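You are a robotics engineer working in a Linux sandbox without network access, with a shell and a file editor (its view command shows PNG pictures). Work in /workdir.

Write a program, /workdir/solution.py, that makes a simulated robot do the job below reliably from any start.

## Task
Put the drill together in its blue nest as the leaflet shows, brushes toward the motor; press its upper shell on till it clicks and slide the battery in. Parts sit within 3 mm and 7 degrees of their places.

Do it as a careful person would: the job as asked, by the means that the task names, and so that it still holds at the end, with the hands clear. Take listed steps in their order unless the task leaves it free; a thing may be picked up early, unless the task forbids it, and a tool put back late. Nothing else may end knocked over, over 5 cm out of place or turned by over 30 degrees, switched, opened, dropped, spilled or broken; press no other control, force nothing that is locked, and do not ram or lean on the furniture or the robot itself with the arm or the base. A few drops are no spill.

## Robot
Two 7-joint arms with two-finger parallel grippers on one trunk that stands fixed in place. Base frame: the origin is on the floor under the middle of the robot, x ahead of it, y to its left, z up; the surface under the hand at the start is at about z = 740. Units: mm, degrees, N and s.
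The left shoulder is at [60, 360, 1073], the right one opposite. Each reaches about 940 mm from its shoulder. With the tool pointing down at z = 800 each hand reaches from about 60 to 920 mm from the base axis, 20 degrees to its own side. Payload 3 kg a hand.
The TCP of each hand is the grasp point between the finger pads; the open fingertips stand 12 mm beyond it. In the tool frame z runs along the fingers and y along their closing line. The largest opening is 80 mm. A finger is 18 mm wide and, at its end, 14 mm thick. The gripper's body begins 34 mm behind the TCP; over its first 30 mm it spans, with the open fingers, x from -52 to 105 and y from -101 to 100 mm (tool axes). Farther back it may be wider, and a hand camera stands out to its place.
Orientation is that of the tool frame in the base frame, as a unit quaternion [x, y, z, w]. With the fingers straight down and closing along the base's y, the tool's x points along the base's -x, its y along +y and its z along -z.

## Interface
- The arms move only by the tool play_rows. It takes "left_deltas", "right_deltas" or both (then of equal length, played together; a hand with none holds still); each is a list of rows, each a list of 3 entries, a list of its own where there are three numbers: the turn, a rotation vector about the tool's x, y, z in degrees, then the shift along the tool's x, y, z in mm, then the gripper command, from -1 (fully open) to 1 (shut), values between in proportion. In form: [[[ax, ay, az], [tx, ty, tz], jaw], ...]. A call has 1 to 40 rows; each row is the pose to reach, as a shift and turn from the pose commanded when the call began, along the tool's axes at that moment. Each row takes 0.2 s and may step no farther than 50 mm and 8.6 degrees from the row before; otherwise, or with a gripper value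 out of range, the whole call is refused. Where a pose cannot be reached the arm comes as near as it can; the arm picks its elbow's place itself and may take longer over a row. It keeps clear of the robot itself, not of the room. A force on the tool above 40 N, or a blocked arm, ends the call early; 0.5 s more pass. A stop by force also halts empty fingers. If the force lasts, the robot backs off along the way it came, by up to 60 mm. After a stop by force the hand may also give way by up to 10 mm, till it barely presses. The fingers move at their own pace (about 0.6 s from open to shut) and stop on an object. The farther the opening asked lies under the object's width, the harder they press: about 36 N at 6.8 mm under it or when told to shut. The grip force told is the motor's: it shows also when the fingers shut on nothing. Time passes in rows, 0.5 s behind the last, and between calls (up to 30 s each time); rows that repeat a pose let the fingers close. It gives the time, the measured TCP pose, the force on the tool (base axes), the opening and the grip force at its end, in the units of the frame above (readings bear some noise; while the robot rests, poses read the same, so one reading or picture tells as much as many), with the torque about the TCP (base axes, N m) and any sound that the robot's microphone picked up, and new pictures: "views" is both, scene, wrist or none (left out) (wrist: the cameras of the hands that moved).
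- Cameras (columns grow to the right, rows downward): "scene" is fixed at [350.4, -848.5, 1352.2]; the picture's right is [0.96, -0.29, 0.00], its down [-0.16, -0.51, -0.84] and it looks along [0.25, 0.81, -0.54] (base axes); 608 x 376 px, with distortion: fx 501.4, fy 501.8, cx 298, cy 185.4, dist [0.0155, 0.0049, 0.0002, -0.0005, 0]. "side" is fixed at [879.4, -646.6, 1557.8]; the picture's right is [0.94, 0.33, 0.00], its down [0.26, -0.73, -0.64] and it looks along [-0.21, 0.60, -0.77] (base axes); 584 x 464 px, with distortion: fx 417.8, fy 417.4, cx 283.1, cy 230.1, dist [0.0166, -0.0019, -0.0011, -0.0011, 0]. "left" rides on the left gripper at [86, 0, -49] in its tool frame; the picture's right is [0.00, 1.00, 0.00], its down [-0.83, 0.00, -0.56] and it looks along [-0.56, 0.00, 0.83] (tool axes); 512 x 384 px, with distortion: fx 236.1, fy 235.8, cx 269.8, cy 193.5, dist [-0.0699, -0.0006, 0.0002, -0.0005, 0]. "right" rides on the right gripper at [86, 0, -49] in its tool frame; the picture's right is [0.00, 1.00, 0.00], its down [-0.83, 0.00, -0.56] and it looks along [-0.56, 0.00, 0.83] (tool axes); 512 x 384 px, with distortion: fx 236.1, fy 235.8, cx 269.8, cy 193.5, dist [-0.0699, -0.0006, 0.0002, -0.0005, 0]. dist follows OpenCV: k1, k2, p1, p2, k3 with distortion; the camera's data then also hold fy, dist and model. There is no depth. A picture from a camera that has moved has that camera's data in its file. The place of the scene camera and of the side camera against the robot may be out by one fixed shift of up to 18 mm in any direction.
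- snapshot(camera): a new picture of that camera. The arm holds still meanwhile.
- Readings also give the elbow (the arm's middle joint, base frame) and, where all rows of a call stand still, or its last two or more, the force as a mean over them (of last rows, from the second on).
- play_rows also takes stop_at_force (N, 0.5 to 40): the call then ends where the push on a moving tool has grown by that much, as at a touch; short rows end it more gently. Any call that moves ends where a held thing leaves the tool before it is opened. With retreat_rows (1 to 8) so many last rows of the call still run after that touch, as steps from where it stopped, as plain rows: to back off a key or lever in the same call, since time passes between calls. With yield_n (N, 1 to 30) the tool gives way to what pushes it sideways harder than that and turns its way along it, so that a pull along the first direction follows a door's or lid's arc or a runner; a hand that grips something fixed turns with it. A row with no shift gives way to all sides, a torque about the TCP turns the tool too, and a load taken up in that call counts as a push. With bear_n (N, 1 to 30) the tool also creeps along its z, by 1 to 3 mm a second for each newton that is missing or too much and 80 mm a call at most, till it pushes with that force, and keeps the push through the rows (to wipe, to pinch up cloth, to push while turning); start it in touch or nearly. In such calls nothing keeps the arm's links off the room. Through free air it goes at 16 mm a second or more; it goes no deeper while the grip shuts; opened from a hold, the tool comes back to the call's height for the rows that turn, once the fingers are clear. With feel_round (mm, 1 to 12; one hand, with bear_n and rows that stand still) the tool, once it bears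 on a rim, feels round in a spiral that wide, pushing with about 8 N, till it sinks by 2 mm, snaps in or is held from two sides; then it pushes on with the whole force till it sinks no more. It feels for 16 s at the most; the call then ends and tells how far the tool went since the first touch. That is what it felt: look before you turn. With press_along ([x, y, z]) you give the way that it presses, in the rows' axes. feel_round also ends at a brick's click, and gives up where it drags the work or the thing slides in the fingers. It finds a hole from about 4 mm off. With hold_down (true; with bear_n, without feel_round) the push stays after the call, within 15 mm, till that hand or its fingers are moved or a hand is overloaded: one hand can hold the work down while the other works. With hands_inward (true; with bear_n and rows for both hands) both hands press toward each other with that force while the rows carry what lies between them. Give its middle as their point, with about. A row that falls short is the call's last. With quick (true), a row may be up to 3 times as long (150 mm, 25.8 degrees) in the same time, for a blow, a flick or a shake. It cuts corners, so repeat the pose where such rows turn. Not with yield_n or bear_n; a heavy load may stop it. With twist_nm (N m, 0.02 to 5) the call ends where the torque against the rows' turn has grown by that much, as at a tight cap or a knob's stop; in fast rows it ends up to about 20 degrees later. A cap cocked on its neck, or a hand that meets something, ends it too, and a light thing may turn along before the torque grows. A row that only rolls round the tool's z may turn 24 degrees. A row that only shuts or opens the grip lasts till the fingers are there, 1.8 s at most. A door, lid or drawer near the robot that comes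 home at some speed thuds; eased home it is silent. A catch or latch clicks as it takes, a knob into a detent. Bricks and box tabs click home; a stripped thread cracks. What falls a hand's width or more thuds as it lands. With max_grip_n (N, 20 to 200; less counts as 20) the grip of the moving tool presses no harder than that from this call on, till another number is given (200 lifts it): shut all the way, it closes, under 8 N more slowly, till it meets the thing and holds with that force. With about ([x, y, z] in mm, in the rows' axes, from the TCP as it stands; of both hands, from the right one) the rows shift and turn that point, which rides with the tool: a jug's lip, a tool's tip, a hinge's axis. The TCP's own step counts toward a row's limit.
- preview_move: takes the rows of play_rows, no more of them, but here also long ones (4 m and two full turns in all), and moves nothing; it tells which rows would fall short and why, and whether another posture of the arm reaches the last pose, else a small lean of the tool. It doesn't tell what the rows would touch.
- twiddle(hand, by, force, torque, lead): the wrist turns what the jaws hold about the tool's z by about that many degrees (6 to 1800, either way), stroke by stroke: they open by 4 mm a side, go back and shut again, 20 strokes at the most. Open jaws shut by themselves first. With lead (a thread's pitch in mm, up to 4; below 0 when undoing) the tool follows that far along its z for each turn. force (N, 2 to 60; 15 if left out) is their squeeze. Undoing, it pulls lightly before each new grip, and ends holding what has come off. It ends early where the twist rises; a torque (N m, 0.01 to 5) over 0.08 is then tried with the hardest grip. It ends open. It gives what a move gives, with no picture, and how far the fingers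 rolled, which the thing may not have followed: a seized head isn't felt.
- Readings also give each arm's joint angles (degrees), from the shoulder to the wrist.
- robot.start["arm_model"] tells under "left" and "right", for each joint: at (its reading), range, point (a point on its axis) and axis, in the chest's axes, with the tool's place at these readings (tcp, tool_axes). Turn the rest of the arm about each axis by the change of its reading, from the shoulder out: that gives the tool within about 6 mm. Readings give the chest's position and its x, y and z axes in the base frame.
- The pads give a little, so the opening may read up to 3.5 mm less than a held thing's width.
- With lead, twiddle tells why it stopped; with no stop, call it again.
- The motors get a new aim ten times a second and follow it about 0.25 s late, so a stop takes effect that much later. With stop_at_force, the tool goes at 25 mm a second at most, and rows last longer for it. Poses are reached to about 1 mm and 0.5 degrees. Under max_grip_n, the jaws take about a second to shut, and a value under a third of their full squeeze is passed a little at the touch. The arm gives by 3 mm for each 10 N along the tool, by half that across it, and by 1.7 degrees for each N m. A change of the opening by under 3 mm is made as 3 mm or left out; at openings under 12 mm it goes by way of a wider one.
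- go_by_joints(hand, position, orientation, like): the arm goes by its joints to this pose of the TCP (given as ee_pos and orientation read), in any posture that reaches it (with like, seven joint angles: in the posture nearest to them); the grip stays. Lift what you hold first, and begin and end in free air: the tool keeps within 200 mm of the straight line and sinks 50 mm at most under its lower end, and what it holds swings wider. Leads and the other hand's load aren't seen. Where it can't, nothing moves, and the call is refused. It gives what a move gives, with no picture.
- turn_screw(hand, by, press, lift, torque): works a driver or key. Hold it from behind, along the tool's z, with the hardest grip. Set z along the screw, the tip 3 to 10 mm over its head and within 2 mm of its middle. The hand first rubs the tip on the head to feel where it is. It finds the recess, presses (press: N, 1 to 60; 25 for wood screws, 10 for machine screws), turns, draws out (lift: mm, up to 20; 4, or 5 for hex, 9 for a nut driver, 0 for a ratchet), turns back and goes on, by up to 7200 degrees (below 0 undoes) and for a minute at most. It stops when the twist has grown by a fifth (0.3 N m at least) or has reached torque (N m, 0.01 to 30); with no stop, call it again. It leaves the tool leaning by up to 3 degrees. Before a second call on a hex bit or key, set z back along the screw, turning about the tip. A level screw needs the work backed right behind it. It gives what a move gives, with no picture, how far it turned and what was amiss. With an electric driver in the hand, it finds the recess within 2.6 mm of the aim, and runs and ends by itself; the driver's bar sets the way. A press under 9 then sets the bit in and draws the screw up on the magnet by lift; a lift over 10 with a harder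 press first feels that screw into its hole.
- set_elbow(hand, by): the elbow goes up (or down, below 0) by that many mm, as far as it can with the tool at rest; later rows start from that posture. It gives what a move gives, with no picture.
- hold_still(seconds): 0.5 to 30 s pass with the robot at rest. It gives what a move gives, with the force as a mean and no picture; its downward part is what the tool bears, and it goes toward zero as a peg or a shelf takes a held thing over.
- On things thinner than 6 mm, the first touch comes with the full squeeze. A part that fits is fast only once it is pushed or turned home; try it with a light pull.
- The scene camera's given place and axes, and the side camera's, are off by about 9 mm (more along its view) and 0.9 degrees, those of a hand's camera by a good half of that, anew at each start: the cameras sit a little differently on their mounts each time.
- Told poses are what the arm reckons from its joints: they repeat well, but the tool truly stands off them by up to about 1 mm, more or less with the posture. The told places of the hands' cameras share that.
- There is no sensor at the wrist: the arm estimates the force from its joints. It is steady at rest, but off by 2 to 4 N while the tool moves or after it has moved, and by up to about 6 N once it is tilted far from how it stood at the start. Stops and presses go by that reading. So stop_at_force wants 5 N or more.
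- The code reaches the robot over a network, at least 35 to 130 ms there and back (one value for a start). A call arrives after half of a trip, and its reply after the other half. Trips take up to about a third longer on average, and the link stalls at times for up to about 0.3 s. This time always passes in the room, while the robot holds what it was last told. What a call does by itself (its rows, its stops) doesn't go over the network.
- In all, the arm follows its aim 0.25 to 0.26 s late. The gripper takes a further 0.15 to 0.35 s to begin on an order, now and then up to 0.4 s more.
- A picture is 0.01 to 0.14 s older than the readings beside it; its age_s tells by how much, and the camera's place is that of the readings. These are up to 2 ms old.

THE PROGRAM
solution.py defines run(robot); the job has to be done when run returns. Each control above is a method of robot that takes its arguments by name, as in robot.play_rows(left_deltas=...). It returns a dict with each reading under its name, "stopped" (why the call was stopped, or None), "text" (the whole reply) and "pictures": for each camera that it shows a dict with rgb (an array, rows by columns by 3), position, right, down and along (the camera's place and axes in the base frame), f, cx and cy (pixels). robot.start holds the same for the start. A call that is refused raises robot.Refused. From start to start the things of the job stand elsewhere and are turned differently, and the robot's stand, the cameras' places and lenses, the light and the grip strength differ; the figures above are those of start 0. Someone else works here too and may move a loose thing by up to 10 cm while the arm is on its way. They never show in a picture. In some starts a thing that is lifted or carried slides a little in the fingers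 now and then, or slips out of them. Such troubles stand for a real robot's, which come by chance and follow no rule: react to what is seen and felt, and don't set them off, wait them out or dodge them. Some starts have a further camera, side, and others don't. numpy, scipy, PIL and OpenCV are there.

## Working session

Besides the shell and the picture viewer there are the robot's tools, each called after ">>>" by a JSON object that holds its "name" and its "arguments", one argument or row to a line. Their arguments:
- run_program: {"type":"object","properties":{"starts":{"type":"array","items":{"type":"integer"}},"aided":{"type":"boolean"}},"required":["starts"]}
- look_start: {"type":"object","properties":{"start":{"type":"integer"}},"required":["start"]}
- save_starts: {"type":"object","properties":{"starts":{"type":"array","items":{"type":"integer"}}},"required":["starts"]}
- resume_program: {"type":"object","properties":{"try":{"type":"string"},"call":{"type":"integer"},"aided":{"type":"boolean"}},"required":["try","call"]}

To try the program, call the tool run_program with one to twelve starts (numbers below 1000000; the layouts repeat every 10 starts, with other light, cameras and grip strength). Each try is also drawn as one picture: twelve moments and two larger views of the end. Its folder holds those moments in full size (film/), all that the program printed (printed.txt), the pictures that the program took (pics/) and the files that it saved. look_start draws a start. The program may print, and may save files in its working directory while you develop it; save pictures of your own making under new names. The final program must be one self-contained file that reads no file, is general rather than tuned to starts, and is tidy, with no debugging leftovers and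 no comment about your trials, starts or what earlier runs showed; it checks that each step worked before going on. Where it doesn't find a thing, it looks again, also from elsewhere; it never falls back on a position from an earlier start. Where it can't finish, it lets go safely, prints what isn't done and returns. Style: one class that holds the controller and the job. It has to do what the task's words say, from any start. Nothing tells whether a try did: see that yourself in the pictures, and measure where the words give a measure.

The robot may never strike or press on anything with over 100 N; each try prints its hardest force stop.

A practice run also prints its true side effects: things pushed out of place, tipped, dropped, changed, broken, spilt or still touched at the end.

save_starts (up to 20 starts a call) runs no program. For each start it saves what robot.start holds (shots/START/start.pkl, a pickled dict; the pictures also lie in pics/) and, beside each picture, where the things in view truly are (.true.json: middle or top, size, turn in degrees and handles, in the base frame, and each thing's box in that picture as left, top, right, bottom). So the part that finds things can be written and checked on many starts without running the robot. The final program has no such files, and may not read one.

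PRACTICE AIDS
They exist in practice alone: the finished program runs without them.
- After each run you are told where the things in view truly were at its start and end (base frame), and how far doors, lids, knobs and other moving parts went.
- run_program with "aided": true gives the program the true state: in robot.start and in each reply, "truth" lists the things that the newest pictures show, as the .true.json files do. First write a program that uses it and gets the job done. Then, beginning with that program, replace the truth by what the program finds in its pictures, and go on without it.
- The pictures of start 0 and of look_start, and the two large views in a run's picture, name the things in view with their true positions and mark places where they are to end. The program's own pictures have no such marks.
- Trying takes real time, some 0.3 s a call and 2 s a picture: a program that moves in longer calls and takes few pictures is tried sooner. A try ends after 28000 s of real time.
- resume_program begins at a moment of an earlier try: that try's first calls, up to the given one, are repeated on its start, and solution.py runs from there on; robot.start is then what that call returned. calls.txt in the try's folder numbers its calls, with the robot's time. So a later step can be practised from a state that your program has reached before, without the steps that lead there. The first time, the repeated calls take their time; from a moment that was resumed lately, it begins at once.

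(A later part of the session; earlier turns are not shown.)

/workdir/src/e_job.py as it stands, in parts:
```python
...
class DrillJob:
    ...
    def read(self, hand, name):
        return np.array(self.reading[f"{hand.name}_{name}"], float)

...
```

```bash
cd /workdir && sed -n 1,420p src/e_job.py
```

```text
# ---------------------------------------------------------------- the job

DOWN = np.diag([-1.0, 1.0, -1.0, 1.0])
CRUISE = TABLE + 92
TIP = 11.5
FIELD = (305, 372)


def tool_pose(stance):
    """The tool's pose from its position and the yaw, tilt and roll away from straight down."""
    return pose(stance[:3], *stance[3:]) @ DOWN


def at_cruise(tool):
    return raised(tool, max(0, CRUISE - tool[2, 3]))


class DrillJob:
    """Drives both arms and builds the drill. A step that goes wrong raises RuntimeError."""

    def __init__(self, robot):
        self.robot, self.reading = robot, robot.start
        self.palm, self.finger = hand_parts()
        self.table = thing(shape([block("table", (0, 1400), 1200, (-40, 0))], 400), pose((0, 0, TABLE)))
        self.sketch, self.shell, self.plate = (thing(body, None) for body in (nest_sketch(), lower_shell(), nest_plate()))
        self.cards, self.atlas = [], []
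        self.parts = [Record(kind=sort, shape=sort.shape, seat=seat, pose=None, home=False, lost=False)
                      for sort in kinds() for seat in sort.seats]
        self.hands = [Record(name="right", side=-1), Record(name="left", side=1)]
        for hand in self.hands:
            hand.shoulder = np.add(self.reading["chest position"], (60, 360 * hand.side, 0))
            hand.aim, hand.gap, hand.load, hand.white = self.tool(hand), 80.0, None, np.array([155.0, 150, 136])
            hand.camera = hand.mount = inverse(hand.aim) @ camera_pose(self.reading["pictures"][hand.name])
            hand.posture, hand.first_view = self.read(hand, "joint angles"), self.view(hand)

    # ------------------------------------------------------------ sensing

    def read(self, hand, name):
        return np.array(self.reading[f"{hand.name}_{name}"], float)

    def tool(self, hand):
        turn = Rotation.from_quat(self.read(hand, "orientation")).as_rotvec(degrees=True)
        return nudge(np.r_[self.read(hand, "ee_pos"), turn])

    def fingers(self, tool, gap):
        return [thing(self.finger, tool @ pose((0, s * gap / 2, 0), 90 - 90 * s)) for s in SIDES]

    def view(self, hand):
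        """The hand's picture of the last reply."""
        picture = self.reading["pictures"][hand.name]
        hand.white = table_colour(picture["rgb"], hand.white)
        view = straighten(picture, hand.white)
        view.tool = camera_pose(picture) @ inverse(hand.mount)
        view.tool[:3, 3] = self.read(hand, "ee_pos")
        view.pose = view.tool @ hand.camera
        view.near = self.fingers(view.tool, self.read(hand, "finger_gap"))
        return view

    def things(self, but=None):
        """Everything that is known to stand on the table."""
        held = [hand.load for hand in self.hands]
        return [item for item in [self.shell, self.plate] + self.cards + self.parts
                if item.pose is not None and all(item is not other for other in held + [but])]

    def around(self, item):
        """What may hide a thing or lie behind it."""
        return [self.table] + [other for other in self.things(item)
                               if length(middle(other) - middle(item)) < other.shape.radius + item.shape.radius + 60]

    # ------------------------------------------------------------ moving

    def stance(self, hand, tool):
        """Position, yaw, tilt and roll of a tool pose, with the yaw nearest the middle of the wrist's range."""
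        yaw, tilt, roll = Rotation.from_matrix((tool @ DOWN)[:3, :3]).as_euler("ZYX", degrees=True)
        easy = self.easy_yaw(hand, tool[:3, 3])
        return np.r_[tool[:3, 3], easy + wrap(yaw - easy), tilt, roll]

    def easy_yaw(self, hand, place):
        x, y, _ = place - hand.shoulder
        return np.degrees(np.arctan2(y, x)) - 45 * hand.side

    def slack(self, hand, tool):
        """How far a pose lies within the arm's reach and the wrist's turn."""
        x, y, z = apply(inverse(tool), hand.shoulder)
        stretch = np.hypot(np.hypot(x, y) - 88, z + 207)
        turn = abs(self.stance(hand, tool)[3] - self.easy_yaw(hand, tool[:3, 3]))
        return min(710 - stretch, stretch - 300, 152 - turn)

    def room(self, tool, gap, part=None, most=8.0, load=None):
        """How far a hand and its load stay from everything but the part that it handles."""
        others = self.things(part)
        movers = [thing(self.palm, tool)] + self.fingers(tool, gap) + ([thing(load.shape, tool @ load.hold)] if load else [])
        for item, margin in zip(movers, (3, 0, 0, 0)):
            floor = apply(item.pose, item.shape.corners)[:, 2].min() - TABLE
            most = distance(item, others, min(floor, most + margin)) - margin
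        return most

    def line(self, hand, start, end, step):
        first, last = self.stance(hand, start), self.stance(hand, end)
        count = int(max(length(last[:3] - first[:3]) / step, length(last[3:] - first[3:]) / 7.5)) + 1
        return [tool_pose(stance) for stance in np.linspace(first, last, count + 1)[1:]]

    def play(self, hand, tools, look=False, **options):
        """Play tool poses as rows; tells whether they ran to their end."""
        tools = tools + tools[-1:] * look
        for first in range(0, len(tools), 40):
            batch = tools[first:first + 40]
            rows = [[step[3:].tolist(), step[:3].tolist(), 1 - hand.gap / 40]
                    for step in (six(inverse(hand.aim) @ tool) for tool in batch)]
            self.reading = self.robot.play_rows(views="wrist" if look and first + 40 >= len(tools) else "none",
                                                **{hand.name + "_deltas": rows}, **options)
            hand.aim, miss = batch[-1], six(inverse(batch[-1]) @ self.tool(hand))
            trace("play", hand, options, miss, self.reading)  # dev
            if self.reading["stopped"] or "feel_round" in options or (not options and length(miss[:3]) > 12):
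                hand.aim = self.tool(hand)
                return False
        return True

    def move(self, hand, *tools, step=35.0, look=False):
        """Go through free air along straight lines; with look, returns the view from the end."""
        path = [tool for start, end in zip((hand.aim,) + tools, tools) for tool in self.line(hand, start, end, step)]
        if not self.play(hand, path, look):
            raise RuntimeError(f"the {hand.name} arm stopped short: {self.reading['stopped']}")
        return self.view(hand) if look else None

    def feel(self, hand, tool, step, force=7, look=False):
        """Go to a pose, stopping at a touch; tells whether it got there."""
        return self.play(hand, self.line(hand, hand.aim, tool, step), look, stop_at_force=force)

    def settle(self, hand, point, goal, tolerance, sink=0.0):
        """Correct what the joints' friction leaves, till a point that rides on the tool is over its goal."""
        for _ in range(6):
            miss = (goal - apply(self.tool(hand), point)) * (1, 1, not sink)
            if length(miss) < tolerance:
                return
            self.play(hand, [pose(0.7 * miss - (0, 0, sink)) @ hand.aim])

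    def set_gap(self, hand, gap, look=False):
        hand.gap = float(np.clip(gap, 0, 80))
        self.play(hand, [hand.aim] * 4, look)

    def travel(self, hand, goal, look=False):
        """Rise, cross over by a free way and come down on the goal; the other hand waits aside."""
        self.park(self.hands[hand is self.hands[0]])
        if not hand.load:
            self.relax(hand)
        return self.cross(hand, goal, look)

    def cross(self, hand, goal, look=False):
        start, end = at_cruise(hand.aim), at_cruise(goal)
        ways = [[start, end]]
        for back in (60, 130, 200):
            shift = pose((-back, 0, back / 2))
            ways += [[start, shift @ start, end], [start, shift @ end, end], [start, shift @ start, shift @ end, end]]
        hub = np.array([540, 100 * hand.side, CRUISE + 70])
        ways.append([start] + [pose(hub - tool[:3, 3]) @ tool for tool in (start, end)] + [end])
        least = min(4, *(self.room(tool, hand.gap, load=hand.load) - 1 for tool in (start, end)))
        for way in ways:
            path = [tool for a, b in zip(way, way[1:]) for tool in self.line(hand, a, b, 20)][:-1]
            if all(self.slack(hand, tool) > -4 and self.room(tool, hand.gap, load=hand.load) > least for tool in path):
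                return self.move(hand, *way, goal, look=look)
        raise RuntimeError(f"no free way for the {hand.name} hand")

    def relax(self, hand):
        """Bring an upper arm that has wound itself round back to its first posture."""
        if abs(self.read(hand, "joint angles")[2]) > 45:
            spot = tool_pose([540, 230 * hand.side, TABLE + 280, 0, 0, 0])
            self.cross(hand, spot)
            self.reading = self.robot.go_by_joints(hand=hand.name, position=spot[:3, 3].tolist(),
                                                   orientation=[0, 1, 0, 0], like=hand.posture.tolist())
            trace("note", "relaxed", hand.name, self.read(hand, "joint angles"), self.reading["stopped"])  # dev
            hand.aim = self.tool(hand)

    def park(self, hand):
        spot = tool_pose([500, 385 * hand.side, TABLE + 280, 0, 0, 0])
        if length(hand.aim[:3, 3] - spot[:3, 3]) > 20:
            self.relax(hand)
            self.cross(hand, spot)

    def peer(self, hand, place, yaw=0):
        """The view from over a place, drawn back as far as reach and room demand."""
        for back in range(0, 400, 15):
            tool = tool_pose([*(place + back * unit(hand.shoulder - place) * (1, 1, 0)), yaw, 0, 0])
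            if self.slack(hand, tool) > 5 and self.room(tool, 80, most=20) > 15:
                hand.gap = 80.0
                return self.travel(hand, tool, look=True)
        raise RuntimeError("no place to look from")

    # ------------------------------------------------------------ the survey

    def find_nest(self):
        body, views = self.sketch.shape, [hand.first_view for hand in self.hands]
        for hand in [None] + self.hands:
            if hand:
                views.append(self.peer(hand, np.array([480, 200 * hand.side, TABLE + 330])))
            found = identify(body, [evidence(view, []) for view in views],
                             grid(np.array([620, 0, TABLE + body.middle[2]]), (220, 360), 15),
                             yawed(np.eye(3), range(0, 360, 10)), [self.table], 15, 4)
            if found and found.score > 0.2:
                self.sketch.pose = self.shell.pose = self.plate.pose = found.pose
                return
        raise RuntimeError("the nest is not in sight")

    def calibrate_hand(self, hand):
        """Find where the camera truly sits, from turned views of the nest; returns the overview it took."""
        centre = np.r_[middle(self.sketch)[:2], TABLE + 115]
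        turned = [self.peer(hand, centre, self.easy_yaw(hand, centre) - hand.side * yaw) for yaw in (120, 40, -40, -120)]
        seen = [polish(self.sketch.shape, [evidence(view, [])], middle(self.sketch), self.sketch.pose[:3, :3], [], 14, 3)
                for view in turned]
        (place, shift), *_ = np.linalg.lstsq([[1, -view.tool[:2, 0] @ [1, 1j]] for view in turned],
                                             [item.pose[:2, 3] @ [1, 1j] for item in seen], rcond=None)
        self.shell.pose = self.plate.pose = pose((place.real, place.imag, TABLE), heading(self.shell.pose))
        overview = [self.peer(hand, self.shell.pose[:3, 3] + (x, y * hand.side, 150))
                    for x, y in ((-88, 90), (87, 90), (87, 300), (-88, 300), (-263, 300), (-263, 90))]
        hand.camera = calibrate(turned + overview, pose((shift.real, -shift.imag, 0)) @ hand.mount,
                                [self.shell, self.plate], [self.table])
        trace("calib", hand, self, turned + overview, shift)  # dev
        return overview

    def survey(self):
        self.find_nest()
        views = [view for hand in self.hands for view in self.calibrate_hand(hand)]
        atlas, foot = [evidence(view, [self.shell]) for view in views], self.shell.pose[:3, 3] + (150, 0, 0)
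        for _ in range(2):
            shown = [maps for side in SIDES for maps in best_maps(atlas, foot + (0, 160 * side, 0), 2)]
            frame = find_card(shown, foot, 130) if shown else None
            if frame is not None:
                self.cards.append(thing(leaflet(), frame))
                foot = frame[:3, 3] - (0, 560, 0)
        for maps in atlas:
            maps.free &= ~cover(maps.view, self.cards)
        for part in sorted(self.parts, key=lambda part: FINDING_ORDER.index(part.kind.name)):
            found = self.search(part, atlas, self.shell.pose[:3, 3] - (45, 0, 0), FIELD)
            trace("found", part, found, self)  # dev
            if found:
                part.pose = found.pose
                for maps in atlas:
                    maps.free &= ~cover(maps.view, [part])

    def search(self, part, atlas, centre, reach):
        """The best match of an upright part on the free table about a centre."""
        body = part.shape
        pitch = max(4, body.radius / 9)
        centres = grid(np.r_[centre[:2], TABLE + body.middle[2]], reach, pitch)
        for item in self.things(part):
            near = np.flatnonzero(length(centres - middle(item)) < item.shape.radius + 10)
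            spots = apply(inverse(item.pose), centres[near] * (1, 1, 0) + (0, 0, TABLE + 5))
            centres = np.delete(centres, near[clearance(item.shape, spots) < 3], 0)
        turns = yawed(np.eye(3), np.arange(0, part.kind.symmetry, 15 if body.radius > 40 else 22.5))
        return identify(body, atlas, centres, turns, [self.shell, self.plate, self.table], pitch)

    # ------------------------------------------------------------ planning

    def grips(self, part, tilt=0):
        """Ways to hold a part: the tool's pose in the part's frame, the width and a weight against it."""
        rise = TIP * (np.cos(np.radians(tilt)) - 1) + 9 * abs(np.sin(np.radians(tilt)))
        return [Record(tool=tool_pose([x, y, z + rise, direction + flip, tilt, 0]), width=width, weight=weight)
                for (x, y, z, direction, width, weight), flip in product(part.kind.grips, (-90, 90))]

    def access(self, hand, part, tool, width):
        """The cost of a tool pose at a part, infinite where it can't be taken, and the opening to use."""
        slack = min(self.slack(hand, tool), self.slack(hand, at_cruise(tool)))
        for play in (13, 9, 6) if slack > 0 else ():
            room = self.room(tool, width + play, part, 3)
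            if room > 1:
                astray = abs(apply(tool, self.palm.corners)[:, 1] - self.shell.pose[1, 3]).max() - FIELD[1]
                return 13 - play + 2 * (3 - room) + max(0, 30 - slack) / 4 + max(0, astray) / 8, width + play
        return np.inf, None

    def direct_plan(self, part, frame):
        """The best way to take a part from a pose straight to its seat, or None."""
        plans = []
        for hand, grip in product(self.hands, self.grips(part)):
            cost, release = self.access(hand, part, self.shell.pose @ part.seat @ part.kind.entry @ grip.tool, grip.width)
            for spin in range(0, 360, part.kind.symmetry) if release else ():
                start = frame @ pose(yaw=spin)
                price, gap = self.access(hand, part, start @ grip.tool, grip.width)
                if gap:
                    plans.append(Record(cost=cost + price + 6 * grip.weight + (hand.side > 0), hand=hand, grip=grip,
                                        start=start, reach=grip.tool, gap=gap, release=release, goal=None))
        return min(plans, key=lambda plan: plan.cost, default=None)

    def takes(self, part):
        """The ways to take a part up, the tool leaning where it must; the best first."""
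        for rolls in ((0,), (-12, 12), (-22, 22)):
            takes = []
            for hand, tilt, roll, spin in product(self.hands, (0, 12, -12, 24, -22, 35, 45), rolls,
                                                  range(0, 180, max(part.kind.symmetry, 30))):
                for grip in self.grips(part, tilt):
                    start, reach = part.pose @ pose(yaw=spin), grip.tool @ pose((0, 0, 5), roll=roll) @ pose((0, 0, -5))
                    cost, gap = self.access(hand, part, start @ reach, grip.width)
                    if gap:
                        takes.append(Record(cost=cost + abs(tilt) / 4 + 2 * grip.weight, hand=hand, grip=grip,
                                            start=start, reach=reach, gap=gap))
            yield from sorted(takes, key=lambda take: take.cost)[:4]

    def relay_plan(self, part):
        """A way to bring a part to a free spot from which it can go to its seat, or None."""
        for take in self.takes(part):
            for spot, turn in product(self.free_spots(part), (0, 60, -60, 120, -120)):
                goal = centred(part.shape, spot, pose(yaw=heading(take.start) + turn)[:3, :3])
                cost, take.release = self.access(take.hand, part, goal @ take.grip.tool, take.grip.width)
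                onward = self.direct_plan(part, goal) if cost < 4 else None
                if onward and onward.cost < 25:
                    take.goal = goal
                    return take
        return None

    def free_spots(self, part):
        """Places for the middle of a part with room about them, the handiest first."""
        handy = np.array([520, 0, TABLE + part.shape.middle[2]])
        spots = grid(handy, (100, 260), 20)
        room = np.min([clearance(item.shape, apply(inverse(item.pose), spots * (1, 1, 0) + (0, 0, TABLE + 5)))
                       for item in self.things(part)], 0) - part.shape.radius
        order = np.argsort(length(spots - handy) - 8 * np.minimum(room, 35))
        return spots[order[room[order] > 5][:12]]

    # ------------------------------------------------------------ handling

    def overlook(self, hand, tool, point):
        """The view of a point from as steeply above as may be, with the hand turned as for the tool pose."""
        for shift in (60, 40, 20, 0, -20):
            spot = at_cruise(pose(-shift * unit(tool[:3, 0] * (1, 1, 0))) @ tool)
            _, down, depth = apply(inverse(spot @ hand.camera), point)
            if down > -0.55 * depth and self.slack(hand, spot) > 0 and self.room(spot, hand.gap, load=hand.load) > 4:
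                return self.travel(hand, spot, look=True)
        return self.travel(hand, at_cruise(tool), look=True)

    def recognise(self, part, views):
        """Fit a part near its believed pose, trying the quarter turns in which it may look alike."""
        atlas = [evidence(view, []) for view in views]
        turns = yawed(part.pose[:3, :3], range(0, part.kind.symmetry if part.shape.radius < 20 else 1, 90))
        found = [polish(part.shape, atlas, middle(part), turn, self.around(part), 3, 9) for turn in turns]
        trace("recognise", part, found, views, self)  # dev
        best = max(filter(None, found), key=lambda item: item.score, default=None)
        if not best or best.score < 0.17:
            part.lost = True
            raise RuntimeError(f"the {part.kind.name} is not where it was")
        if part.kind.symmetry < 90:
            best.pose[:3, :3] = part.pose[:3, :3]
        turned = abs(wrap(heading(best.pose) - heading(part.pose))) > 20
        part.pose = best.pose
        if turned:
            raise RuntimeError(f"the {part.kind.name} stands otherwise than it seemed")

    def relocate(self, part):
        """Look for a part round where it was last seen."""
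        centre = middle(part)
        hand = min(self.hands, key=lambda hand: length(hand.shoulder - centre) + 100 * hand.side)
        atlas = [evidence(self.peer(hand, np.r_[centre[:2] + (x, y), TABLE + 170]), self.things(part))
                 for x, y in ((-20, -50), (40, 50))]
        found = self.search(part, atlas, centre, 130)
        trace("found", part, found, self)  # dev
        if found and found.score > 0.15:
            part.pose, part.lost = found.pose, False

    def pick(self, part, plan):
        hand = plan.hand
        part.pose, hand.gap = plan.start, plan.gap
        views = [self.overlook(hand, part.pose @ plan.reach, middle(part))]
        self.recognise(part, views)
        tool = part.pose @ plan.reach
        self.move(hand, at_cruise(tool), raised(tool, part.shape.high[2] + TABLE + 25 - tool[2, 3]))
        if not self.feel(hand, tool, 5, look=True):
            raise RuntimeError(f"the fingers met something on the way to the {part.kind.name}")
        views.append(self.view(hand))
        self.recognise(part, views)
        fit = refine(part, views, self.around(part), (2, 2, 0.7, 0.1, 0.1, 4 * (part.kind.symmetry > 90)))
        trace("fit", "before grip", part, views, fit, self, six(inverse(self.tool(hand)) @ part.pose @ plan.reach))  # dev
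        self.settle(hand, np.zeros(3), (part.pose @ plan.reach)[:3, 3], 1.2)
        self.set_gap(hand, 0)
        if abs(self.read(hand, "finger_gap") - plan.grip.width + 1) > 3:
            raise RuntimeError(f"the fingers did not close on the {part.kind.name}")
        offset = apply(inverse(self.tool(hand)), (part.pose @ plan.reach)[:3, 3]) * (1, 0, 1)
        hand.load, part.hold = part, pose(offset) @ inverse(plan.grip.tool)
        self.move(hand, raised(hand.aim, 15), step=5)

    def inspect_hold(self, hand, view):
        part = hand.load
        part.pose = view.tool @ part.hold
        seen = thing(part.shape, part.pose)
        fit = refine(seen, [view], self.around(part), (2, 2, 2, 4, 4, 4))  # dev
        trace("fit", "in hand free", seen, [view], fit, self, six(inverse(view.tool) @ seen.pose @ inverse(part.hold)))  # dev
        seen = thing(part.shape, part.pose)
        across = abs(part.hold[1, :3])
        fit = refine(seen, [view], self.around(part), np.r_[0.5 * across + (0, 0, 2), 0.3, 0.3, 0.5])
        shift = six(inverse(view.tool) @ seen.pose @ inverse(part.hold))
        trace("note", "in hand", round(fit[0], 2), shift, self.read(hand, "finger_gap"))  # dev
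        part.hold = pose((0, 0.6 * shift[1], 0)) @ part.hold
        view.near.append(thing(part.shape, part.pose))

    def measure_shell(self, views):
        """Follow the shell, which has some play in its nest."""
        top = self.parts[-2] if self.parts[-2].home else Record(shape=self.shell.shape, pose=self.shell.pose, seat=np.eye(4))
        scene = [item for item in self.things(top) if length(middle(item) - middle(self.shell)) < 200]
        scene = [item for item in scene if top.shape is not item.shape]
        fit = refine(top, views, scene + [self.table], (1, 1, 0.7, 0.15, 0.15, 0.4))
        before = self.shell.pose  # dev
        self.shell.pose = top.pose @ inverse(top.seat)
        trace("fit", "shell", top, views, fit, self, six(inverse(before) @ self.shell.pose))  # dev
        self.shell.pose = pose(self.shell.pose[:3, 3], heading(self.shell.pose))
        for part in self.parts:
            if part.home:
                part.pose = self.shell.pose @ part.seat

    def let_go(self, hand, gap):
        part, hand.load = hand.load, None
        part.pose = self.tool(hand) @ part.hold
        self.set_gap(hand, max(gap, 13), look=True)
        return self.view(hand)

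    def set_down(self, part, plan):
        hand = plan.hand
        self.inspect_hold(hand, self.travel(hand, at_cruise(plan.goal @ inverse(part.hold)), look=True))
        tool = plan.goal @ inverse(part.hold)
        self.move(hand, raised(tool, 8))
        self.feel(hand, raised(tool, -0.5), 1.5)
        self.let_go(hand, plan.release)
        part.pose = plan.goal
```

```bash
cd /workdir && sed -n 421,900p src/e_job.py; cat dev/wrap.py dev/build.py
```

```text
        self.move(hand, raised(hand.aim, 30), step=10)

    def height(self, hand, goal):
        """How far the held part is above a pose."""
        return (self.tool(hand) @ hand.load.hold)[2, 3] - goal[2, 3]

    def lower_in(self, hand, goal, above, depth):
        """Bring the held part down on its goal, feeling for the way in if it catches."""
        hold = hand.load.hold
        self.move(hand, raised(goal @ inverse(hold), above))
        self.settle(hand, hold[:3, 3], goal[:3, 3], 0.3, 0.4)
        trace("note", "over", six(inverse(goal) @ self.tool(hand) @ hold))  # dev
        self.feel(hand, raised(hand.aim, -self.height(hand, goal) - depth), 1.2, 9)
        trace("note", "down", hand.load.kind.name, six(inverse(goal) @ self.tool(hand) @ hold))  # dev
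        if self.height(hand, goal) > 3.5:
            self.play(hand, [hand.aim] * 2, bear_n=12, feel_round=3)
            trace("note", "felt", six(inverse(goal) @ self.tool(hand) @ hold), self.reading["text"].split("stops so far")[-1].replace("\n", " "))  # dev

    def ease(self, hand):
        """Take back a push: aim at where the tool is."""
        self.move(hand, pose(self.tool(hand)[:3, 3] - hand.aim[:3, 3]) @ hand.aim)

    def seat(self, part, plan):
        hand = plan.hand

        def entry():
            return self.shell.pose @ part.seat @ part.kind.entry

        views = [self.overlook(hand, entry() @ inverse(part.hold), entry()[:3, 3])]
        self.inspect_hold(hand, views[0])
        self.measure_shell(views)
        above, tool = max(RIM + 5 - (part.seat @ part.kind.entry)[2, 3], 14), entry() @ inverse(part.hold)
        views.append(self.move(hand, at_cruise(tool), raised(tool, above + 3), step=20, look=True))
        self.inspect_hold(hand, views[1])
        self.measure_shell(views)
        self.lower_in(hand, entry(), above, 1.5 * (part.kind.entry[2, 3] == 0))
        if part.kind.name == "battery":
            self.feel(hand, pose(42 * entry()[:3, 1]) @ hand.aim, 1.5, 28)
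            trace("note", "slid", part.kind.name, six(inverse(self.shell.pose @ part.seat) @ self.tool(hand) @ part.hold))  # dev
        if part.kind.name == "upper shell":
            self.feel(hand, raised(hand.aim, -11), 0.8, 28)
            trace("note", "pressed", part.kind.name, six(inverse(self.shell.pose @ part.seat) @ self.tool(hand) @ part.hold))  # dev
        self.ease(hand)
        views = [self.let_go(hand, plan.release)]
        part.pose = self.shell.pose @ part.seat
        self.move(hand, raised(hand.aim, 25), step=10)
        views.append(self.overlook(hand, hand.aim, middle(part)))
        fit = refine(part, views, self.around(part), (2, 2, 2, 4, 4, 4))
        trace("fit", "seated", part, views, fit, self, six(inverse(self.shell.pose @ part.seat) @ part.pose))  # dev
        part.home = True

    def install(self, part):
        for _ in range(6):
            try:
                if part.lost:
                    self.relocate(part)
                plan = self.direct_plan(part, part.pose) or self.relay_plan(part)
                trace("plan", part, plan, self)  # dev
                if not plan:
                    return
                if part.kind.name in ("upper shell", "battery") and plan.goal is None:
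                    place = np.r_[middle(self.shell)[:2], CRUISE + 20]
                    yaw = self.easy_yaw(plan.hand, place)
                    self.measure_shell([self.peer(plan.hand, place, yaw + turn) for turn in (-60, 60)])
                self.pick(part, plan)
                if plan.goal is None:
                    return self.seat(part, plan)
                self.set_down(part, plan)
            except RuntimeError as trouble:
                print("TROUBLE", trouble)
                for hand in self.hands:
                    if hand.load:
                        part.pose, part.lost, hand.load = self.tool(hand) @ part.hold, True, None
                        self.set_gap(hand, 60, True)

    def run(self):
        self.survey()
        for part in self.parts:
            trace("checkpoint", self)  # dev
            self.install(part)
        for hand in self.hands:
            self.park(hand)


FINDING_ORDER = ["upper shell", "battery", "gear unit", "motor", "trigger switch", "control board", "capacitor",
                 "speed slide", "terminal block", "dust filter", "reversing lever", "brush holder", "belt clip",
                 "work light"]


def run(robot):
    DrillJob(robot).run()

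# ================================================================ development only
import pickle, time, os, sys, traceback
np.set_printoptions(suppress=True, linewidth=200, precision=1)
DEV = Record(calls=0, tiles=[], t0=time.time(), quiet=False, pics=0, offline=False, time=0)
def _f(v, n=1): return '[' + ' '.join(('%.' + str(n) + 'f') % x for x in np.ravel(v)) + ']'
def _rgb(v): return np.clip(v.image[:, :, ::-1] * 150, 0, 255).astype(np.uint8)
def _overlay(it, v, scene, text, n=200, dots=True):
    c = middle(it); half = max(it.shape.radius * 1.15, 26)
    d = unit(c - v.pose[:3, 3]); r = unit(np.cross(v.pose[:3, 1], d)); dn = np.cross(d, r); g = np.mgrid[-1:1:n * 1j, -1:1:n * 1j] * half
    im = cv2.remap(_rgb(v), project(v, c + g[1][..., None] * r + g[0][..., None] * dn).astype(np.float32), None, cv2.INTER_CUBIC)
    if dots:
        e = outline(it, v.pose[:3, 3], [it] + scene + v.near); q = e.points - v.pose[:3, 3]; q = q / (q @ d)[:, None] * length(c - v.pose[:3, 3])
        for a, b in zip(q @ r, q @ dn): cv2.circle(im, (int((a / half + 1) * (n - 1) * 2), int((b / half + 1) * (n - 1) * 2)), 2, (0, 255, 0), -1, cv2.LINE_AA, 2)
    cv2.putText(im, text, (2, 12), 0, .4, (0, 0, 255), 1)
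    return im
def _tile(it, views, job, text):
    for v in views:
        cv2.imwrite('tile_%03d_%03d.jpg' % (DEV.calls, DEV.pics), _overlay(it, v, [o for o in job.around(it) if o.shape is not it.shape], '%d %s' % (DEV.calls, text))); DEV.pics += 1
def trace(what, *a):
    p = lambda *x: print('#%d' % DEV.calls, *x, flush=True)
    if what == 'play':
        hand, options, miss, r = a; n = hand.name
        extra = r['text'] if DEV.text else ''
        sound = [l for l in r['text'].split('\n') if 'sound' in l.lower() or 'heard' in l.lower()]
        p('  .', n[0], _f(r[n + '_ee_pos']), 'miss', _f(miss), 'F', _f(r[n + '_ft_force']), 'gap', r[n + '_finger_gap'], r[n + '_grasp_force'], options or '', r['stopped'] or '', *sound)
    elif what == 'calib':
        hand, job, views, shift = a
        p('calib', hand.name, 'shift', np.round(shift, 1), _f(six(hand.camera @ inverse(hand.mount))), 'nest', _f(job.shell.pose[:3, 3]), '%.2f' % heading(job.shell.pose), 'cpu %.0f' % time.process_time())
    elif what == 'found':
        part, it, job = a
        p('found', part.kind.name, it and (_f(middle(it), 0), round(heading(it.pose)), round(it.score, 2)))
    elif what == 'recognise':
        part, found, views, job = a
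        p('  recognise', part.kind.name, [it and round(it.score, 2) for it in found])
    elif what == 'fit':
        tag, it, views, fit, job, delta = a
        p('  fit', tag, 'support %.2f' % fit[0], 'spread', _f(fit[1], 2), 'delta', _f(delta, 2))
        if tag != 'shell': _tile(it, views, job, tag)
    elif what == 'plan':
        part, plan, job = a
        if plan: p('PLAN', part.kind.name, plan.hand.name, 'cost %.0f' % plan.cost, 'at', _f(job.stance(plan.hand, plan.start @ plan.grip.tool), 0), 'w', plan.grip.width, plan.gap, plan.release, 'to', plan.goal is not None and _f(plan.goal[:3, 3], 0), 'cpu %.0f t %.0f' % (time.process_time(), DEV.time))
        else: p('PLAN none', part.kind.name)
    elif what == 'checkpoint':
        job = a[0]; robot, job.robot = job.robot, None
        for it in job.parts: it.shape.templates.clear()
        first = [h.__dict__.pop('first_view', None) for h in job.hands]
        pickle.dump((DEV.calls, job.__dict__), open('state_%03d.pkl' % DEV.calls, 'wb')); job.robot = robot
    else:
        p(what, *[_f(x, 2) if isinstance(x, np.ndarray) else x for x in a])
DEV.text = False
class Logged:
    def __init__(self, robot):
        self.robot, self.start, self.Refused = robot, robot.start, robot.Refused
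        self.file = open('log.pkl', 'wb'); self.keep('start', {}, robot.start)
    def keep(self, name, args, reply):
        reply = dict(reply)
        reply['pictures'] = {k: dict(v, rgb=cv2.imencode('.png', v['rgb'])[1]) for k, v in (reply.get('pictures') or {}).items()}
        pickle.dump((DEV.calls, name, args, reply), self.file); self.file.flush()
    def __getattr__(self, name):
        def call(**args):
            DEV.calls += 1
            reply = getattr(self.robot, name)(**args); DEV.time = reply.get('time', DEV.time)
            self.keep(name, args, reply); return reply
        return call
def run(robot):
    job = DrillJob(Logged(robot))
    if RESUME:
        DEV.calls, state = pickle.load(open(RESUME, 'rb')); state.pop('robot'); job.__dict__.update(state)
        job.survey = lambda: None
        for it, fresh in zip(job.parts, [Record(kind=k, seat=s) for k in kinds() for s in k.seats]): it.kind, it.shape, it.seat = fresh.kind, fresh.kind.shape, fresh.seat
        install = job.install; job.install = lambda part: None if part.home else install(part)
    real, sys.stdout = sys.stdout, open('trace.txt', 'w')
    try: job.run()
    finally: sys.stdout = real
    print('cpu %.0f real %.0f robot %.0f calls %d' % (time.process_time(), time.time() - DEV.t0, DEV.time, DEV.calls))
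import sys,glob,re
src='\n'.join(open(f).read() for f in sorted(glob.glob('/workdir/src/[a-e]_*.py')))
if len(sys.argv)>1 and sys.argv[1]=='final':
    src=''.join(l for l in src.splitlines(True) if not l.rstrip().endswith('# dev'))
else:
    src+=open('/workdir/dev/wrap.py').read()+'RESUME = %r\n'%(sys.argv[1] if len(sys.argv)>1 else None)
open('/workdir/solution.py','w').write(src); compile(src,'solution.py','exec'); print(len(src.splitlines()),'lines')
```

```bash
cd /workdir && cat dev/t20.py dev/rv.py dev/tiles.py dev/log.py dev/lib.py; ls runs | tail; ls
```

```text
# plans for all layouts from the true poses
exec(open('dev/lib.py').read()); exec(open('src/e_job.py').read()); trace=lambda *a:None
for s in map(int,sys.argv[1:]):
    vs,parts,nest,leaf=data8(s); job=DrillJob(Record(start=pickle.load(open(f'shots/{s}/start.pkl','rb'))))
    job.shell.pose=job.plate.pose=nest[0].pose; n=nest[0].pose[:3,3]
    job.cards=[thing(LEAF,pose((leaf['centre'][0],leaf['centre'][1],740),leaf['yaw']+90)@pose((-96.5,0,0))),thing(LEAF,pose(n+[146,-548,0]))]
    for p in job.parts:
        q=[q for q in parts if q.kind.name==p.kind.name][0]; parts=[r for r in parts if r is not q]; p.pose=q.pose
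    out=[]; t0=time.time()
    for p in job.parts:
        txt=p.kind.name[:5]+':'
        for k in range(2):
            pl=job.direct_plan(p,p.pose) or job.relay_plan(p)
            if not pl: txt+='NONE'; break
            st=job.stance(pl.hand,pl.start@pl.reach)
            txt+=f"{pl.hand.name[0]}{pl.cost:.0f}"+(f"w{pl.grip.weight}" if pl.grip.weight else '')
            if pl.goal is None: break
            txt+=f"(t{st[4]:.0f} r{st[5]:.0f})>"; p.pose=pl.goal
        p.pose=job.shell.pose@p.seat; out.append(txt)
    print(s,'%.0fs'%(time.time()-t0),*out,flush=True)
# views of a logged run, with the state's calibration
import sys,pickle,glob,time; sys.path.insert(0,'/workdir/dev')
for f in sorted(glob.glob('/workdir/src/[a-e]_*.py')): exec(open(f).read())
exec(open('/workdir/dev/wrap.py').read())
import log
np.set_printoptions(suppress=True,linewidth=170,precision=2)
def sheet(ims,n,name='m'):
    ims=list(ims)+[ims[0]*0]*(-len(ims)%n); cv2.imwrite(f'/workdir/pics/{name}.png',np.vstack([np.hstack(ims[i:i+n]) for i in range(0,len(ims),n)]))
def reply(L,n):
    r=dict([e for e in L if e[0]==n][0][3]); r['pictures']={h:log.pic(r,h) for h in r['pictures']}; return r
def job_at(run,n,L=None):
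    L=L or log.load(run); fs=[f for f in sorted(glob.glob(f'/workdir/runs/{run}/state_*.pkl')) if int(f[-7:-4])<=n]
    job=DrillJob.__new__(DrillJob); job.__dict__.update(pickle.load(open(fs[-1],'rb'))[1]); job.L=L
    for it,(k,s) in zip(job.parts,[(k,s) for k in kinds() for s in k.seats]): it.kind,it.shape,it.seat=k,k.shape,s
    job.shell.shape=lower_shell()
    return job
def view_at(job,n):
    job.reading=reply(job.L,n); h=[h for h in job.hands if h.name in job.reading['pictures']][0]; return job.view(h)
def crop(v,c,half,its=(),scene=(),n=400,gain=1.0,text=''):
    d=unit(c-v.pose[:3,3]); r=unit(np.cross(v.pose[:3,1],d)); dn=np.cross(d,r); g=np.mgrid[-1:1:n*1j,-1:1:n*1j]*half
    im=cv2.remap(np.clip(v.image[:,:,::-1]*150*gain,0,255).astype(np.uint8),project(v,c+g[1][...,None]*r+g[0][...,None]*dn).astype(np.float32),None,cv2.INTER_CUBIC)
    for it in its:
        q=outline(it,v.pose[:3,3],list(its)+list(scene)+v.near).points-v.pose[:3,3]; q=q/(q@d)[:,None]*length(c-v.pose[:3,3])
        for a,b in zip(q@r,q@dn): cv2.circle(im,(int((a/half+1)*(n-1)*2),int((b/half+1)*(n-1)*2)),3,(0,255,0),-1,cv2.LINE_AA,2)
    cv2.putText(im,str(text),(2,12),0,.45,(0,0,255),1); return im
import sys,glob,cv2,numpy as np
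run=sys.argv[1]; lo,hi=int(sys.argv[2]),int(sys.argv[3]); n=int(sys.argv[4]) if len(sys.argv)>4 else 8
ims=[cv2.imread(f) for f in sorted(glob.glob(f'/workdir/runs/{run}/tile_*.jpg')) if lo<=int(f.split('_')[-2])<=hi]
ims+=[ims[0]*0]*(-len(ims)%n); cv2.imwrite('/workdir/pics/m.png',np.vstack([np.hstack(ims[i:i+n]) for i in range(0,len(ims),n)]))
import pickle,cv2,numpy as np
def load(run):
    out=[]
    with open(f'/workdir/runs/{run}/log.pkl','rb') as f:
        while True:
            try: out.append(pickle.load(f))
            except EOFError: return out
def pic(reply,h): 
    p=dict(reply['pictures'][h]); p['rgb']=cv2.imdecode(p['rgb'],1); return p
import sys,pickle,time,glob,os; sys.path.insert(0,'/workdir/dev')
for f in sorted(glob.glob('/workdir/src/[a-d]_*.py')): exec(open(f).read())
np.set_printoptions(suppress=True,linewidth=170,precision=2)
import cam
HANDS=('right','left')
NAMES={'brass brush holder':'brush holder','dust filter':'dust filter','yellow reversing lever':'reversing lever','white work light':'work light','red speed slide':'speed slide','belt clip':'belt clip','drill motor':'motor','gear unit with chuck':'gear unit','grey terminal block':'terminal block','green control board':'control board','blue capacitor':'capacitor','trigger switch':'trigger switch','upper drill shell':'upper shell','drill battery':'battery'}
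KINDS={k.name:k for k in kinds()}; LOWER=lower_shell(); PLATE=nest_plate(); LEAF=leaflet(); BODY,FINGER=hand_parts()
table=thing(shape([block('table',(250,1100),(-900,600),(700,740))],200),np.eye(4))
MOUNT=np.array([[0,-.8270,-.5622,85.8],[1,0,0,0],[0,-.5622,.8270,-48.7],[0,0,0,1]])
def truepose(t,body): return pose((*t['centre'][:2],740),t['yaw'])@pose((*-body.middle[:2],0))
def mkview(c,x=np.zeros(6),gap=80):
    v=straighten(c,table_colour(c['rgb'],np.array([155,150,136.]))); v.told=camera_pose(c); v.pose=v.told@nudge(x); v.tool=v.told@inverse(MOUNT)
    v.near=[thing(FINGER,v.tool@pose(yaw=a)@pose((0,gap/2,0))) for a in(0,180)]; return v
def rgb(v): return np.clip(v.image[:,:,::-1]*150,0,255).astype(np.uint8)
def overlay(it,v,scene,half,n=250,dots=True,text=''):
    c=middle(it); d=unit(c-v.pose[:3,3]); r=unit(np.cross(d,[0,0,1.])); dn=np.cross(d,r); g=np.mgrid[-1:1:n*1j,-1:1:n*1j]*half
    im=cv2.remap(rgb(v),project(v,c+g[1][...,None]*r+g[0][...,None]*dn).astype(np.float32),None,cv2.INTER_CUBIC)
    if dots:
        e=outline(it,v.pose[:3,3],[it]+scene+v.near); q=e.points-v.pose[:3,3]; q=q/(q@d)[:,None]*length(c-v.pose[:3,3])
        for a,b,s in zip(q@r,q@dn,e.step): cv2.circle(im,(int((a/half+1)*(n-1)*2),int((b/half+1)*(n-1)*2)),3,(0,255,0) if s.any() else (255,255,0),-1,cv2.LINE_AA,2)
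    if text: cv2.putText(im,text,(2,12),0,.42,(0,0,255),1)
    return im
def draw(v,its,scene=[]):
    im=rgb(v).copy()
    for it in its:
        for p in project(v,outline(it,v.pose[:3,3],its+scene).points): cv2.circle(im,tuple(np.int32(np.clip(p*4,-9999,9999))),3,(0,255,0),-1,cv2.LINE_AA,2)
    return im
def sheet(ims,n,name='m'):
    ims=list(ims)+[ims[0]*0]*(-len(ims)%n); cv2.imwrite(f'/workdir/pics/{name}.png',np.vstack([np.hstack(ims[i:i+n]) for i in range(0,len(ims),n)]))
def calib(vs,T,reaches=(12,8,5,3,2,1.5)):
    x=np.zeros(6); it=thing(PLATE,T); sh=thing(LOWER,T)
    for reach in reaches:
        rows=[];O=[]
        for v in vs:
            v.pose=v.told@nudge(x)
            for k,t in enumerate((it,sh)):
                p=profiles(t,v,[it,sh,table]+v.near,reach)
                if not p: continue
                L=levers(p,t.pose); rows.append(np.c_[-levers(p,v.pose),L,L*(k==0)]); O.append(peaks(p))
        rows=np.concatenate(rows); o,t=np.concatenate(O,1)
        st,cov=solve(rows,o,t,1/np.array([5,5,5,1,1,1]+[5,5,.01,.01,.01,.5]+[.3,.3,.01,.01,.01,.1])**2,np.r_[x,np.zeros(6),six(inverse(sh.pose)@it.pose)],reach/4)
        x=six(nudge(x)@nudge(st[:6])); it.pose=it.pose@nudge(st[6:12]+st[12:]); sh.pose=sh.pose@nudge(st[6:12])
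    for v in vs: v.pose=v.told@nudge(x)
    return x,it,sh,np.median(abs(o-rows@st)[t>.5]),np.sqrt(np.diag(cov))
def data8(s):
    C=pickle.load(open('/workdir/dev/cal8.pkl','rb')); L=cam.loadlog(f'/workdir/runs/008_start{s}/log.pkl'); tr=[]
    for t,h,c,o in L:
        for x in o['truth']:
            if not any(y['name']==x['name'] and length(np.subtract(y['centre'],x['centre']))<15 for y in tr): tr.append(x)
    vs=[mkview(c,C[s,h][0],o['state'][h+'_finger_gap']) for t,h,c,o in L if t=='over']
    parts=[Record(kind=KINDS[NAMES[t['name']]],shape=KINDS[NAMES[t['name']]].shape,pose=truepose(t,KINDS[NAMES[t['name']]].shape)) for t in tr if t['name'] in NAMES]
    leaf=[t for t in tr if 'leaflet' in t['name']][0]
    return vs,parts,[thing(LOWER,C[s,'right'][1]),thing(PLATE,C[s,'right'][1])],leaf
008_start3
008_start4
008_start5
008_start6
008_start7
008_start8
008_start9
009_start0
010_start0
011_start0
dev
pics
runs
shots
solution.py
src
start0
```

View /workdir/start0/pics/000_side.png

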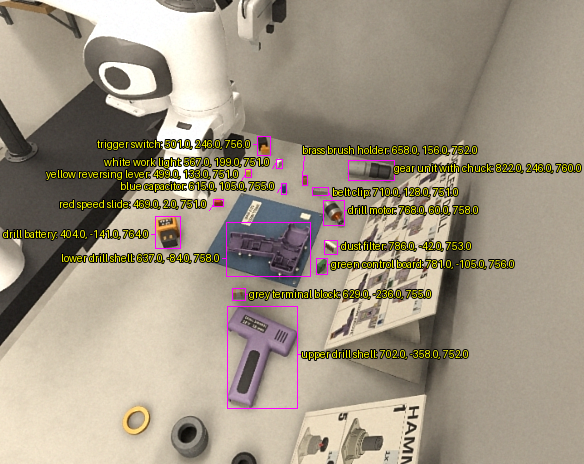

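```bash
cd /workdir && python3 dev/build.py
```

```text
1384 lines
```

>>> {"name": "run_program", "arguments": {
  "starts": [0,2]
}}

```text
start 0: the program crashed; ended at 37 s after 9 calls; force stops 0; side effects: none; picture: runs/012_start0/film.png
truly, at the start (base frame, mm): gear unit with chuck middle [822.0, 246.0, 760.0], turned -173.0 degrees; drill motor middle [768.0, 60.0, 758.0], turned -46.0 degrees; brass brush holder middle [658.0, 156.0, 752.0], turned 26.0 degrees; brass brush holder middle [881.0, 162.0, 752.0], turned 150.0 degrees; dust filter middle [786.0, -42.0, 753.0], turned 67.0 degrees; red speed slide middle [469.0, 2.0, 751.0], turned -161.0 degrees; white work light middle [567.0, 199.0, 751.0], turned 72.0 degrees; yellow reversing lever middle [499.0, 133.0, 751.0], turned 116.0 degrees; belt clip middle [710.0, 128.0, 751.0], turned -167.0 degrees; trigger switch middle [501.0, 246.0, 756.0], turned 122.0 degrees; blue capacitor middle [615.0, 105.0, 755.0], turned -46.0 degrees; green control board middle [781.0, -105.0, 756.0], turned 65.0 degrees; grey terminal block middle [629.0, -236.0, 755.0], turned 25.0 degrees; drill battery middle [404.0, -141.0, 764.0], turned -146.0 degrees; upper drill shell middle [702.0, -358.0, 752.0], turned -6.0 degrees; lower drill shell middle [637.0, -84.0, 758.0], turned -90.0 degrees
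truly, at the end (base frame, mm): gear unit with chuck middle [822.0, 246.0, 760.0], turned -173.0 degrees; drill motor middle [768.0, 60.0, 758.0], turned -46.0 degrees; brass brush holder middle [658.0, 156.0, 752.0], turned 26.0 degrees; brass brush holder middle [881.0, 162.0, 752.0], turned 150.0 degrees; dust filter middle [786.0, -42.0, 753.0], turned 67.0 degrees; red speed slide middle [469.0, 2.0, 751.0], turned -161.0 degrees; white work light middle [567.0, 199.0, 751.0], turned 72.0 degrees; yellow reversing lever middle [499.0, 133.0, 751.0], turned 116.0 degrees; belt clip middle [710.0, 128.0, 751.0], turned -167.0 degrees; trigger switch middle [501.0, 246.0, 756.0], turned 122.0 degrees; blue capacitor middle [615.0, 105.0, 755.0], turned -46.0 degrees; green control board middle [781.0, -105.0, 756.0], turned 65.0 degrees; grey terminal block middle [629.0, -236.0, 755.0], turned 25.0 degrees; drill battery middle [404.0, -141.0, 764.0], turned -146.0 degrees; upper drill shell middle [702.0, -358.0, 752.0], turned -6.0 degrees; grey grip sleeve middle [666.0, -530.0, 765.0], turned -90.0 degrees
Traceback (most recent call last):
  File "solution.py", line 1381, in run
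    try: job.run()
         ~~~~~~~^^
  File "solution.py", line 1293, in run
    self.survey()
    ~~~~~~~~~~~^^
  File "solution.py", line 1019, in survey
    views = [view for hand in self.hands for view in self.calibrate_hand(hand)]
                                                     ~~~~~~~~~~~~~~~~~~~^^^^^^
  File "solution.py", line 1010, in calibrate_hand
    overview = [self.peer(hand, self.shell.pose[:3, 3] + (x, y * hand.side, 150))
                ~~~~~~~~~^^^^^^^^^^^^^^^^^^^^^^^^^^^^^^^^^^^^^^^^^^^^^^^^^^^^^^^^
  File "solution.py", line 984, in peer
    raise RuntimeError("no place to look from")
RuntimeError: no place to look from

start 2: the program crashed; ended at 37 s after 9 calls; force stops 0; side effects: none; picture: runs/012_start2/film.png
truly, at the start (base frame, mm): gear unit with chuck middle [565.0, 190.0, 760.0], turned 149.0 degrees; drill motor middle [480.0, -23.0, 758.0], turned 16.0 degrees; brass brush holder middle [638.0, 279.0, 752.0], turned -54.0 degrees; brass brush holder middle [718.0, 105.0, 752.0], turned 50.0 degrees; dust filter middle [777.0, 169.0, 753.0], turned 44.0 degrees; red speed slide middle [805.0, -93.0, 751.0], turned -48.0 degrees; white work light middle [780.0, -1.0, 751.0], turned -107.0 degrees; yellow reversing lever middle [681.0, 211.0, 751.0], turned -156.0 degrees; belt clip middle [556.0, 100.0, 751.0], turned -138.0 degrees; trigger switch middle [446.0, 121.0, 756.0], turned 61.0 degrees; blue capacitor middle [765.0, 219.0, 755.0], turned 126.0 degrees; green control board middle [491.0, -86.0, 756.0], turned 148.0 degrees; grey terminal block middle [705.0, -197.0, 755.0], turned 171.0 degrees; drill battery middle [474.0, -305.0, 764.0], turned 10.0 degrees; upper drill shell middle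 [683.0, -328.0, 752.0], turned 8.0 degrees; lower drill shell middle [637.0, -84.0, 758.0], turned -90.0 degrees
truly, at the end (base frame, mm): gear unit with chuck middle [565.0, 190.0, 760.0], turned 149.0 degrees; drill motor middle [480.0, -23.0, 758.0], turned 16.0 degrees; brass brush holder middle [638.0, 279.0, 752.0], turned -54.0 degrees; brass brush holder middle [718.0, 105.0, 752.0], turned 50.0 degrees; dust filter middle [777.0, 169.0, 753.0], turned 44.0 degrees; red speed slide middle [805.0, -93.0, 751.0], turned -48.0 degrees; white work light middle [780.0, -1.0, 751.0], turned -107.0 degrees; yellow reversing lever middle [681.0, 211.0, 751.0], turned -156.0 degrees; belt clip middle [556.0, 100.0, 751.0], turned -138.0 degrees; trigger switch middle [446.0, 121.0, 756.0], turned 61.0 degrees; blue capacitor middle [765.0, 219.0, 755.0], turned 126.0 degrees; green control board middle [491.0, -86.0, 756.0], turned 148.0 degrees; grey terminal block middle [705.0, -197.0, 755.0], turned 171.0 degrees; drill battery middle [474.0, -305.0, 764.0], turned 10.0 degrees; upper drill shell middle [683.0, -328.0, 752.0], turned 8.0 degrees; grey grip sleeve middle [666.0, -530.0, 765.0], turned -90.0 degrees
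Traceback (most recent call last):
  File "solution.py", line 1381, in run
    try: job.run()
         ~~~~~~~^^
  File "solution.py", line 1293, in run
    self.survey()
    ~~~~~~~~~~~^^
  File "solution.py", line 1019, in survey
    views = [view for hand in self.hands for view in self.calibrate_hand(hand)]
                                                     ~~~~~~~~~~~~~~~~~~~^^^^^^
  File "solution.py", line 1010, in calibrate_hand
    overview = [self.peer(hand, self.shell.pose[:3, 3] + (x, y * hand.side, 150))
                ~~~~~~~~~^^^^^^^^^^^^^^^^^^^^^^^^^^^^^^^^^^^^^^^^^^^^^^^^^^^^^^^^
  File "solution.py", line 984, in peer
    raise RuntimeError("no place to look from")
RuntimeError: no place to look from
```

```bash
cd /workdir && cut -c1-150 runs/012_start0/trace.txt | tail -4
python3 - <<'E'
import re
s=open('/workdir/src/e_job.py').read()
s=s.replace('''        """The view from over a place, drawn back as far as reach and room demand."""
        for back in range(0, 400, 15):''','''        """The view from over a place, shifted as far as reach and room demand."""
        for back in sorted(range(-150, 400, 15), key=abs):''')
open('/workdir/src/e_job.py','w').write(s)
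E
python3 dev/build.py
```

```text
#6   . r [611.3 -174.8 890.0] miss [0.1 -0.7 0.0 0.0 -0.3 -0.1] F [-0.9 2.2 -0.7] gap 79.9 0.0  
#7   . r [785.8 -174.3 890.2] miss [0.6 -0.2 -0.2 0.0 -0.2 -0.1] F [-1.3 0.8 -0.7] gap 79.9 0.0  
#8   . r [786.2 -384.5 890.5] miss [0.2 -0.4 -0.5 0.0 -0.3 -0.1] F [-1.4 0.8 -0.4] gap 79.9 0.1  
#9   . r [611.2 -384.1 889.7] miss [0.2 -0.0 0.3 -0.0 -0.1 -0.0] F [-1.1 0.9 -1.6] gap 79.9 0.1  
1384 lines
```

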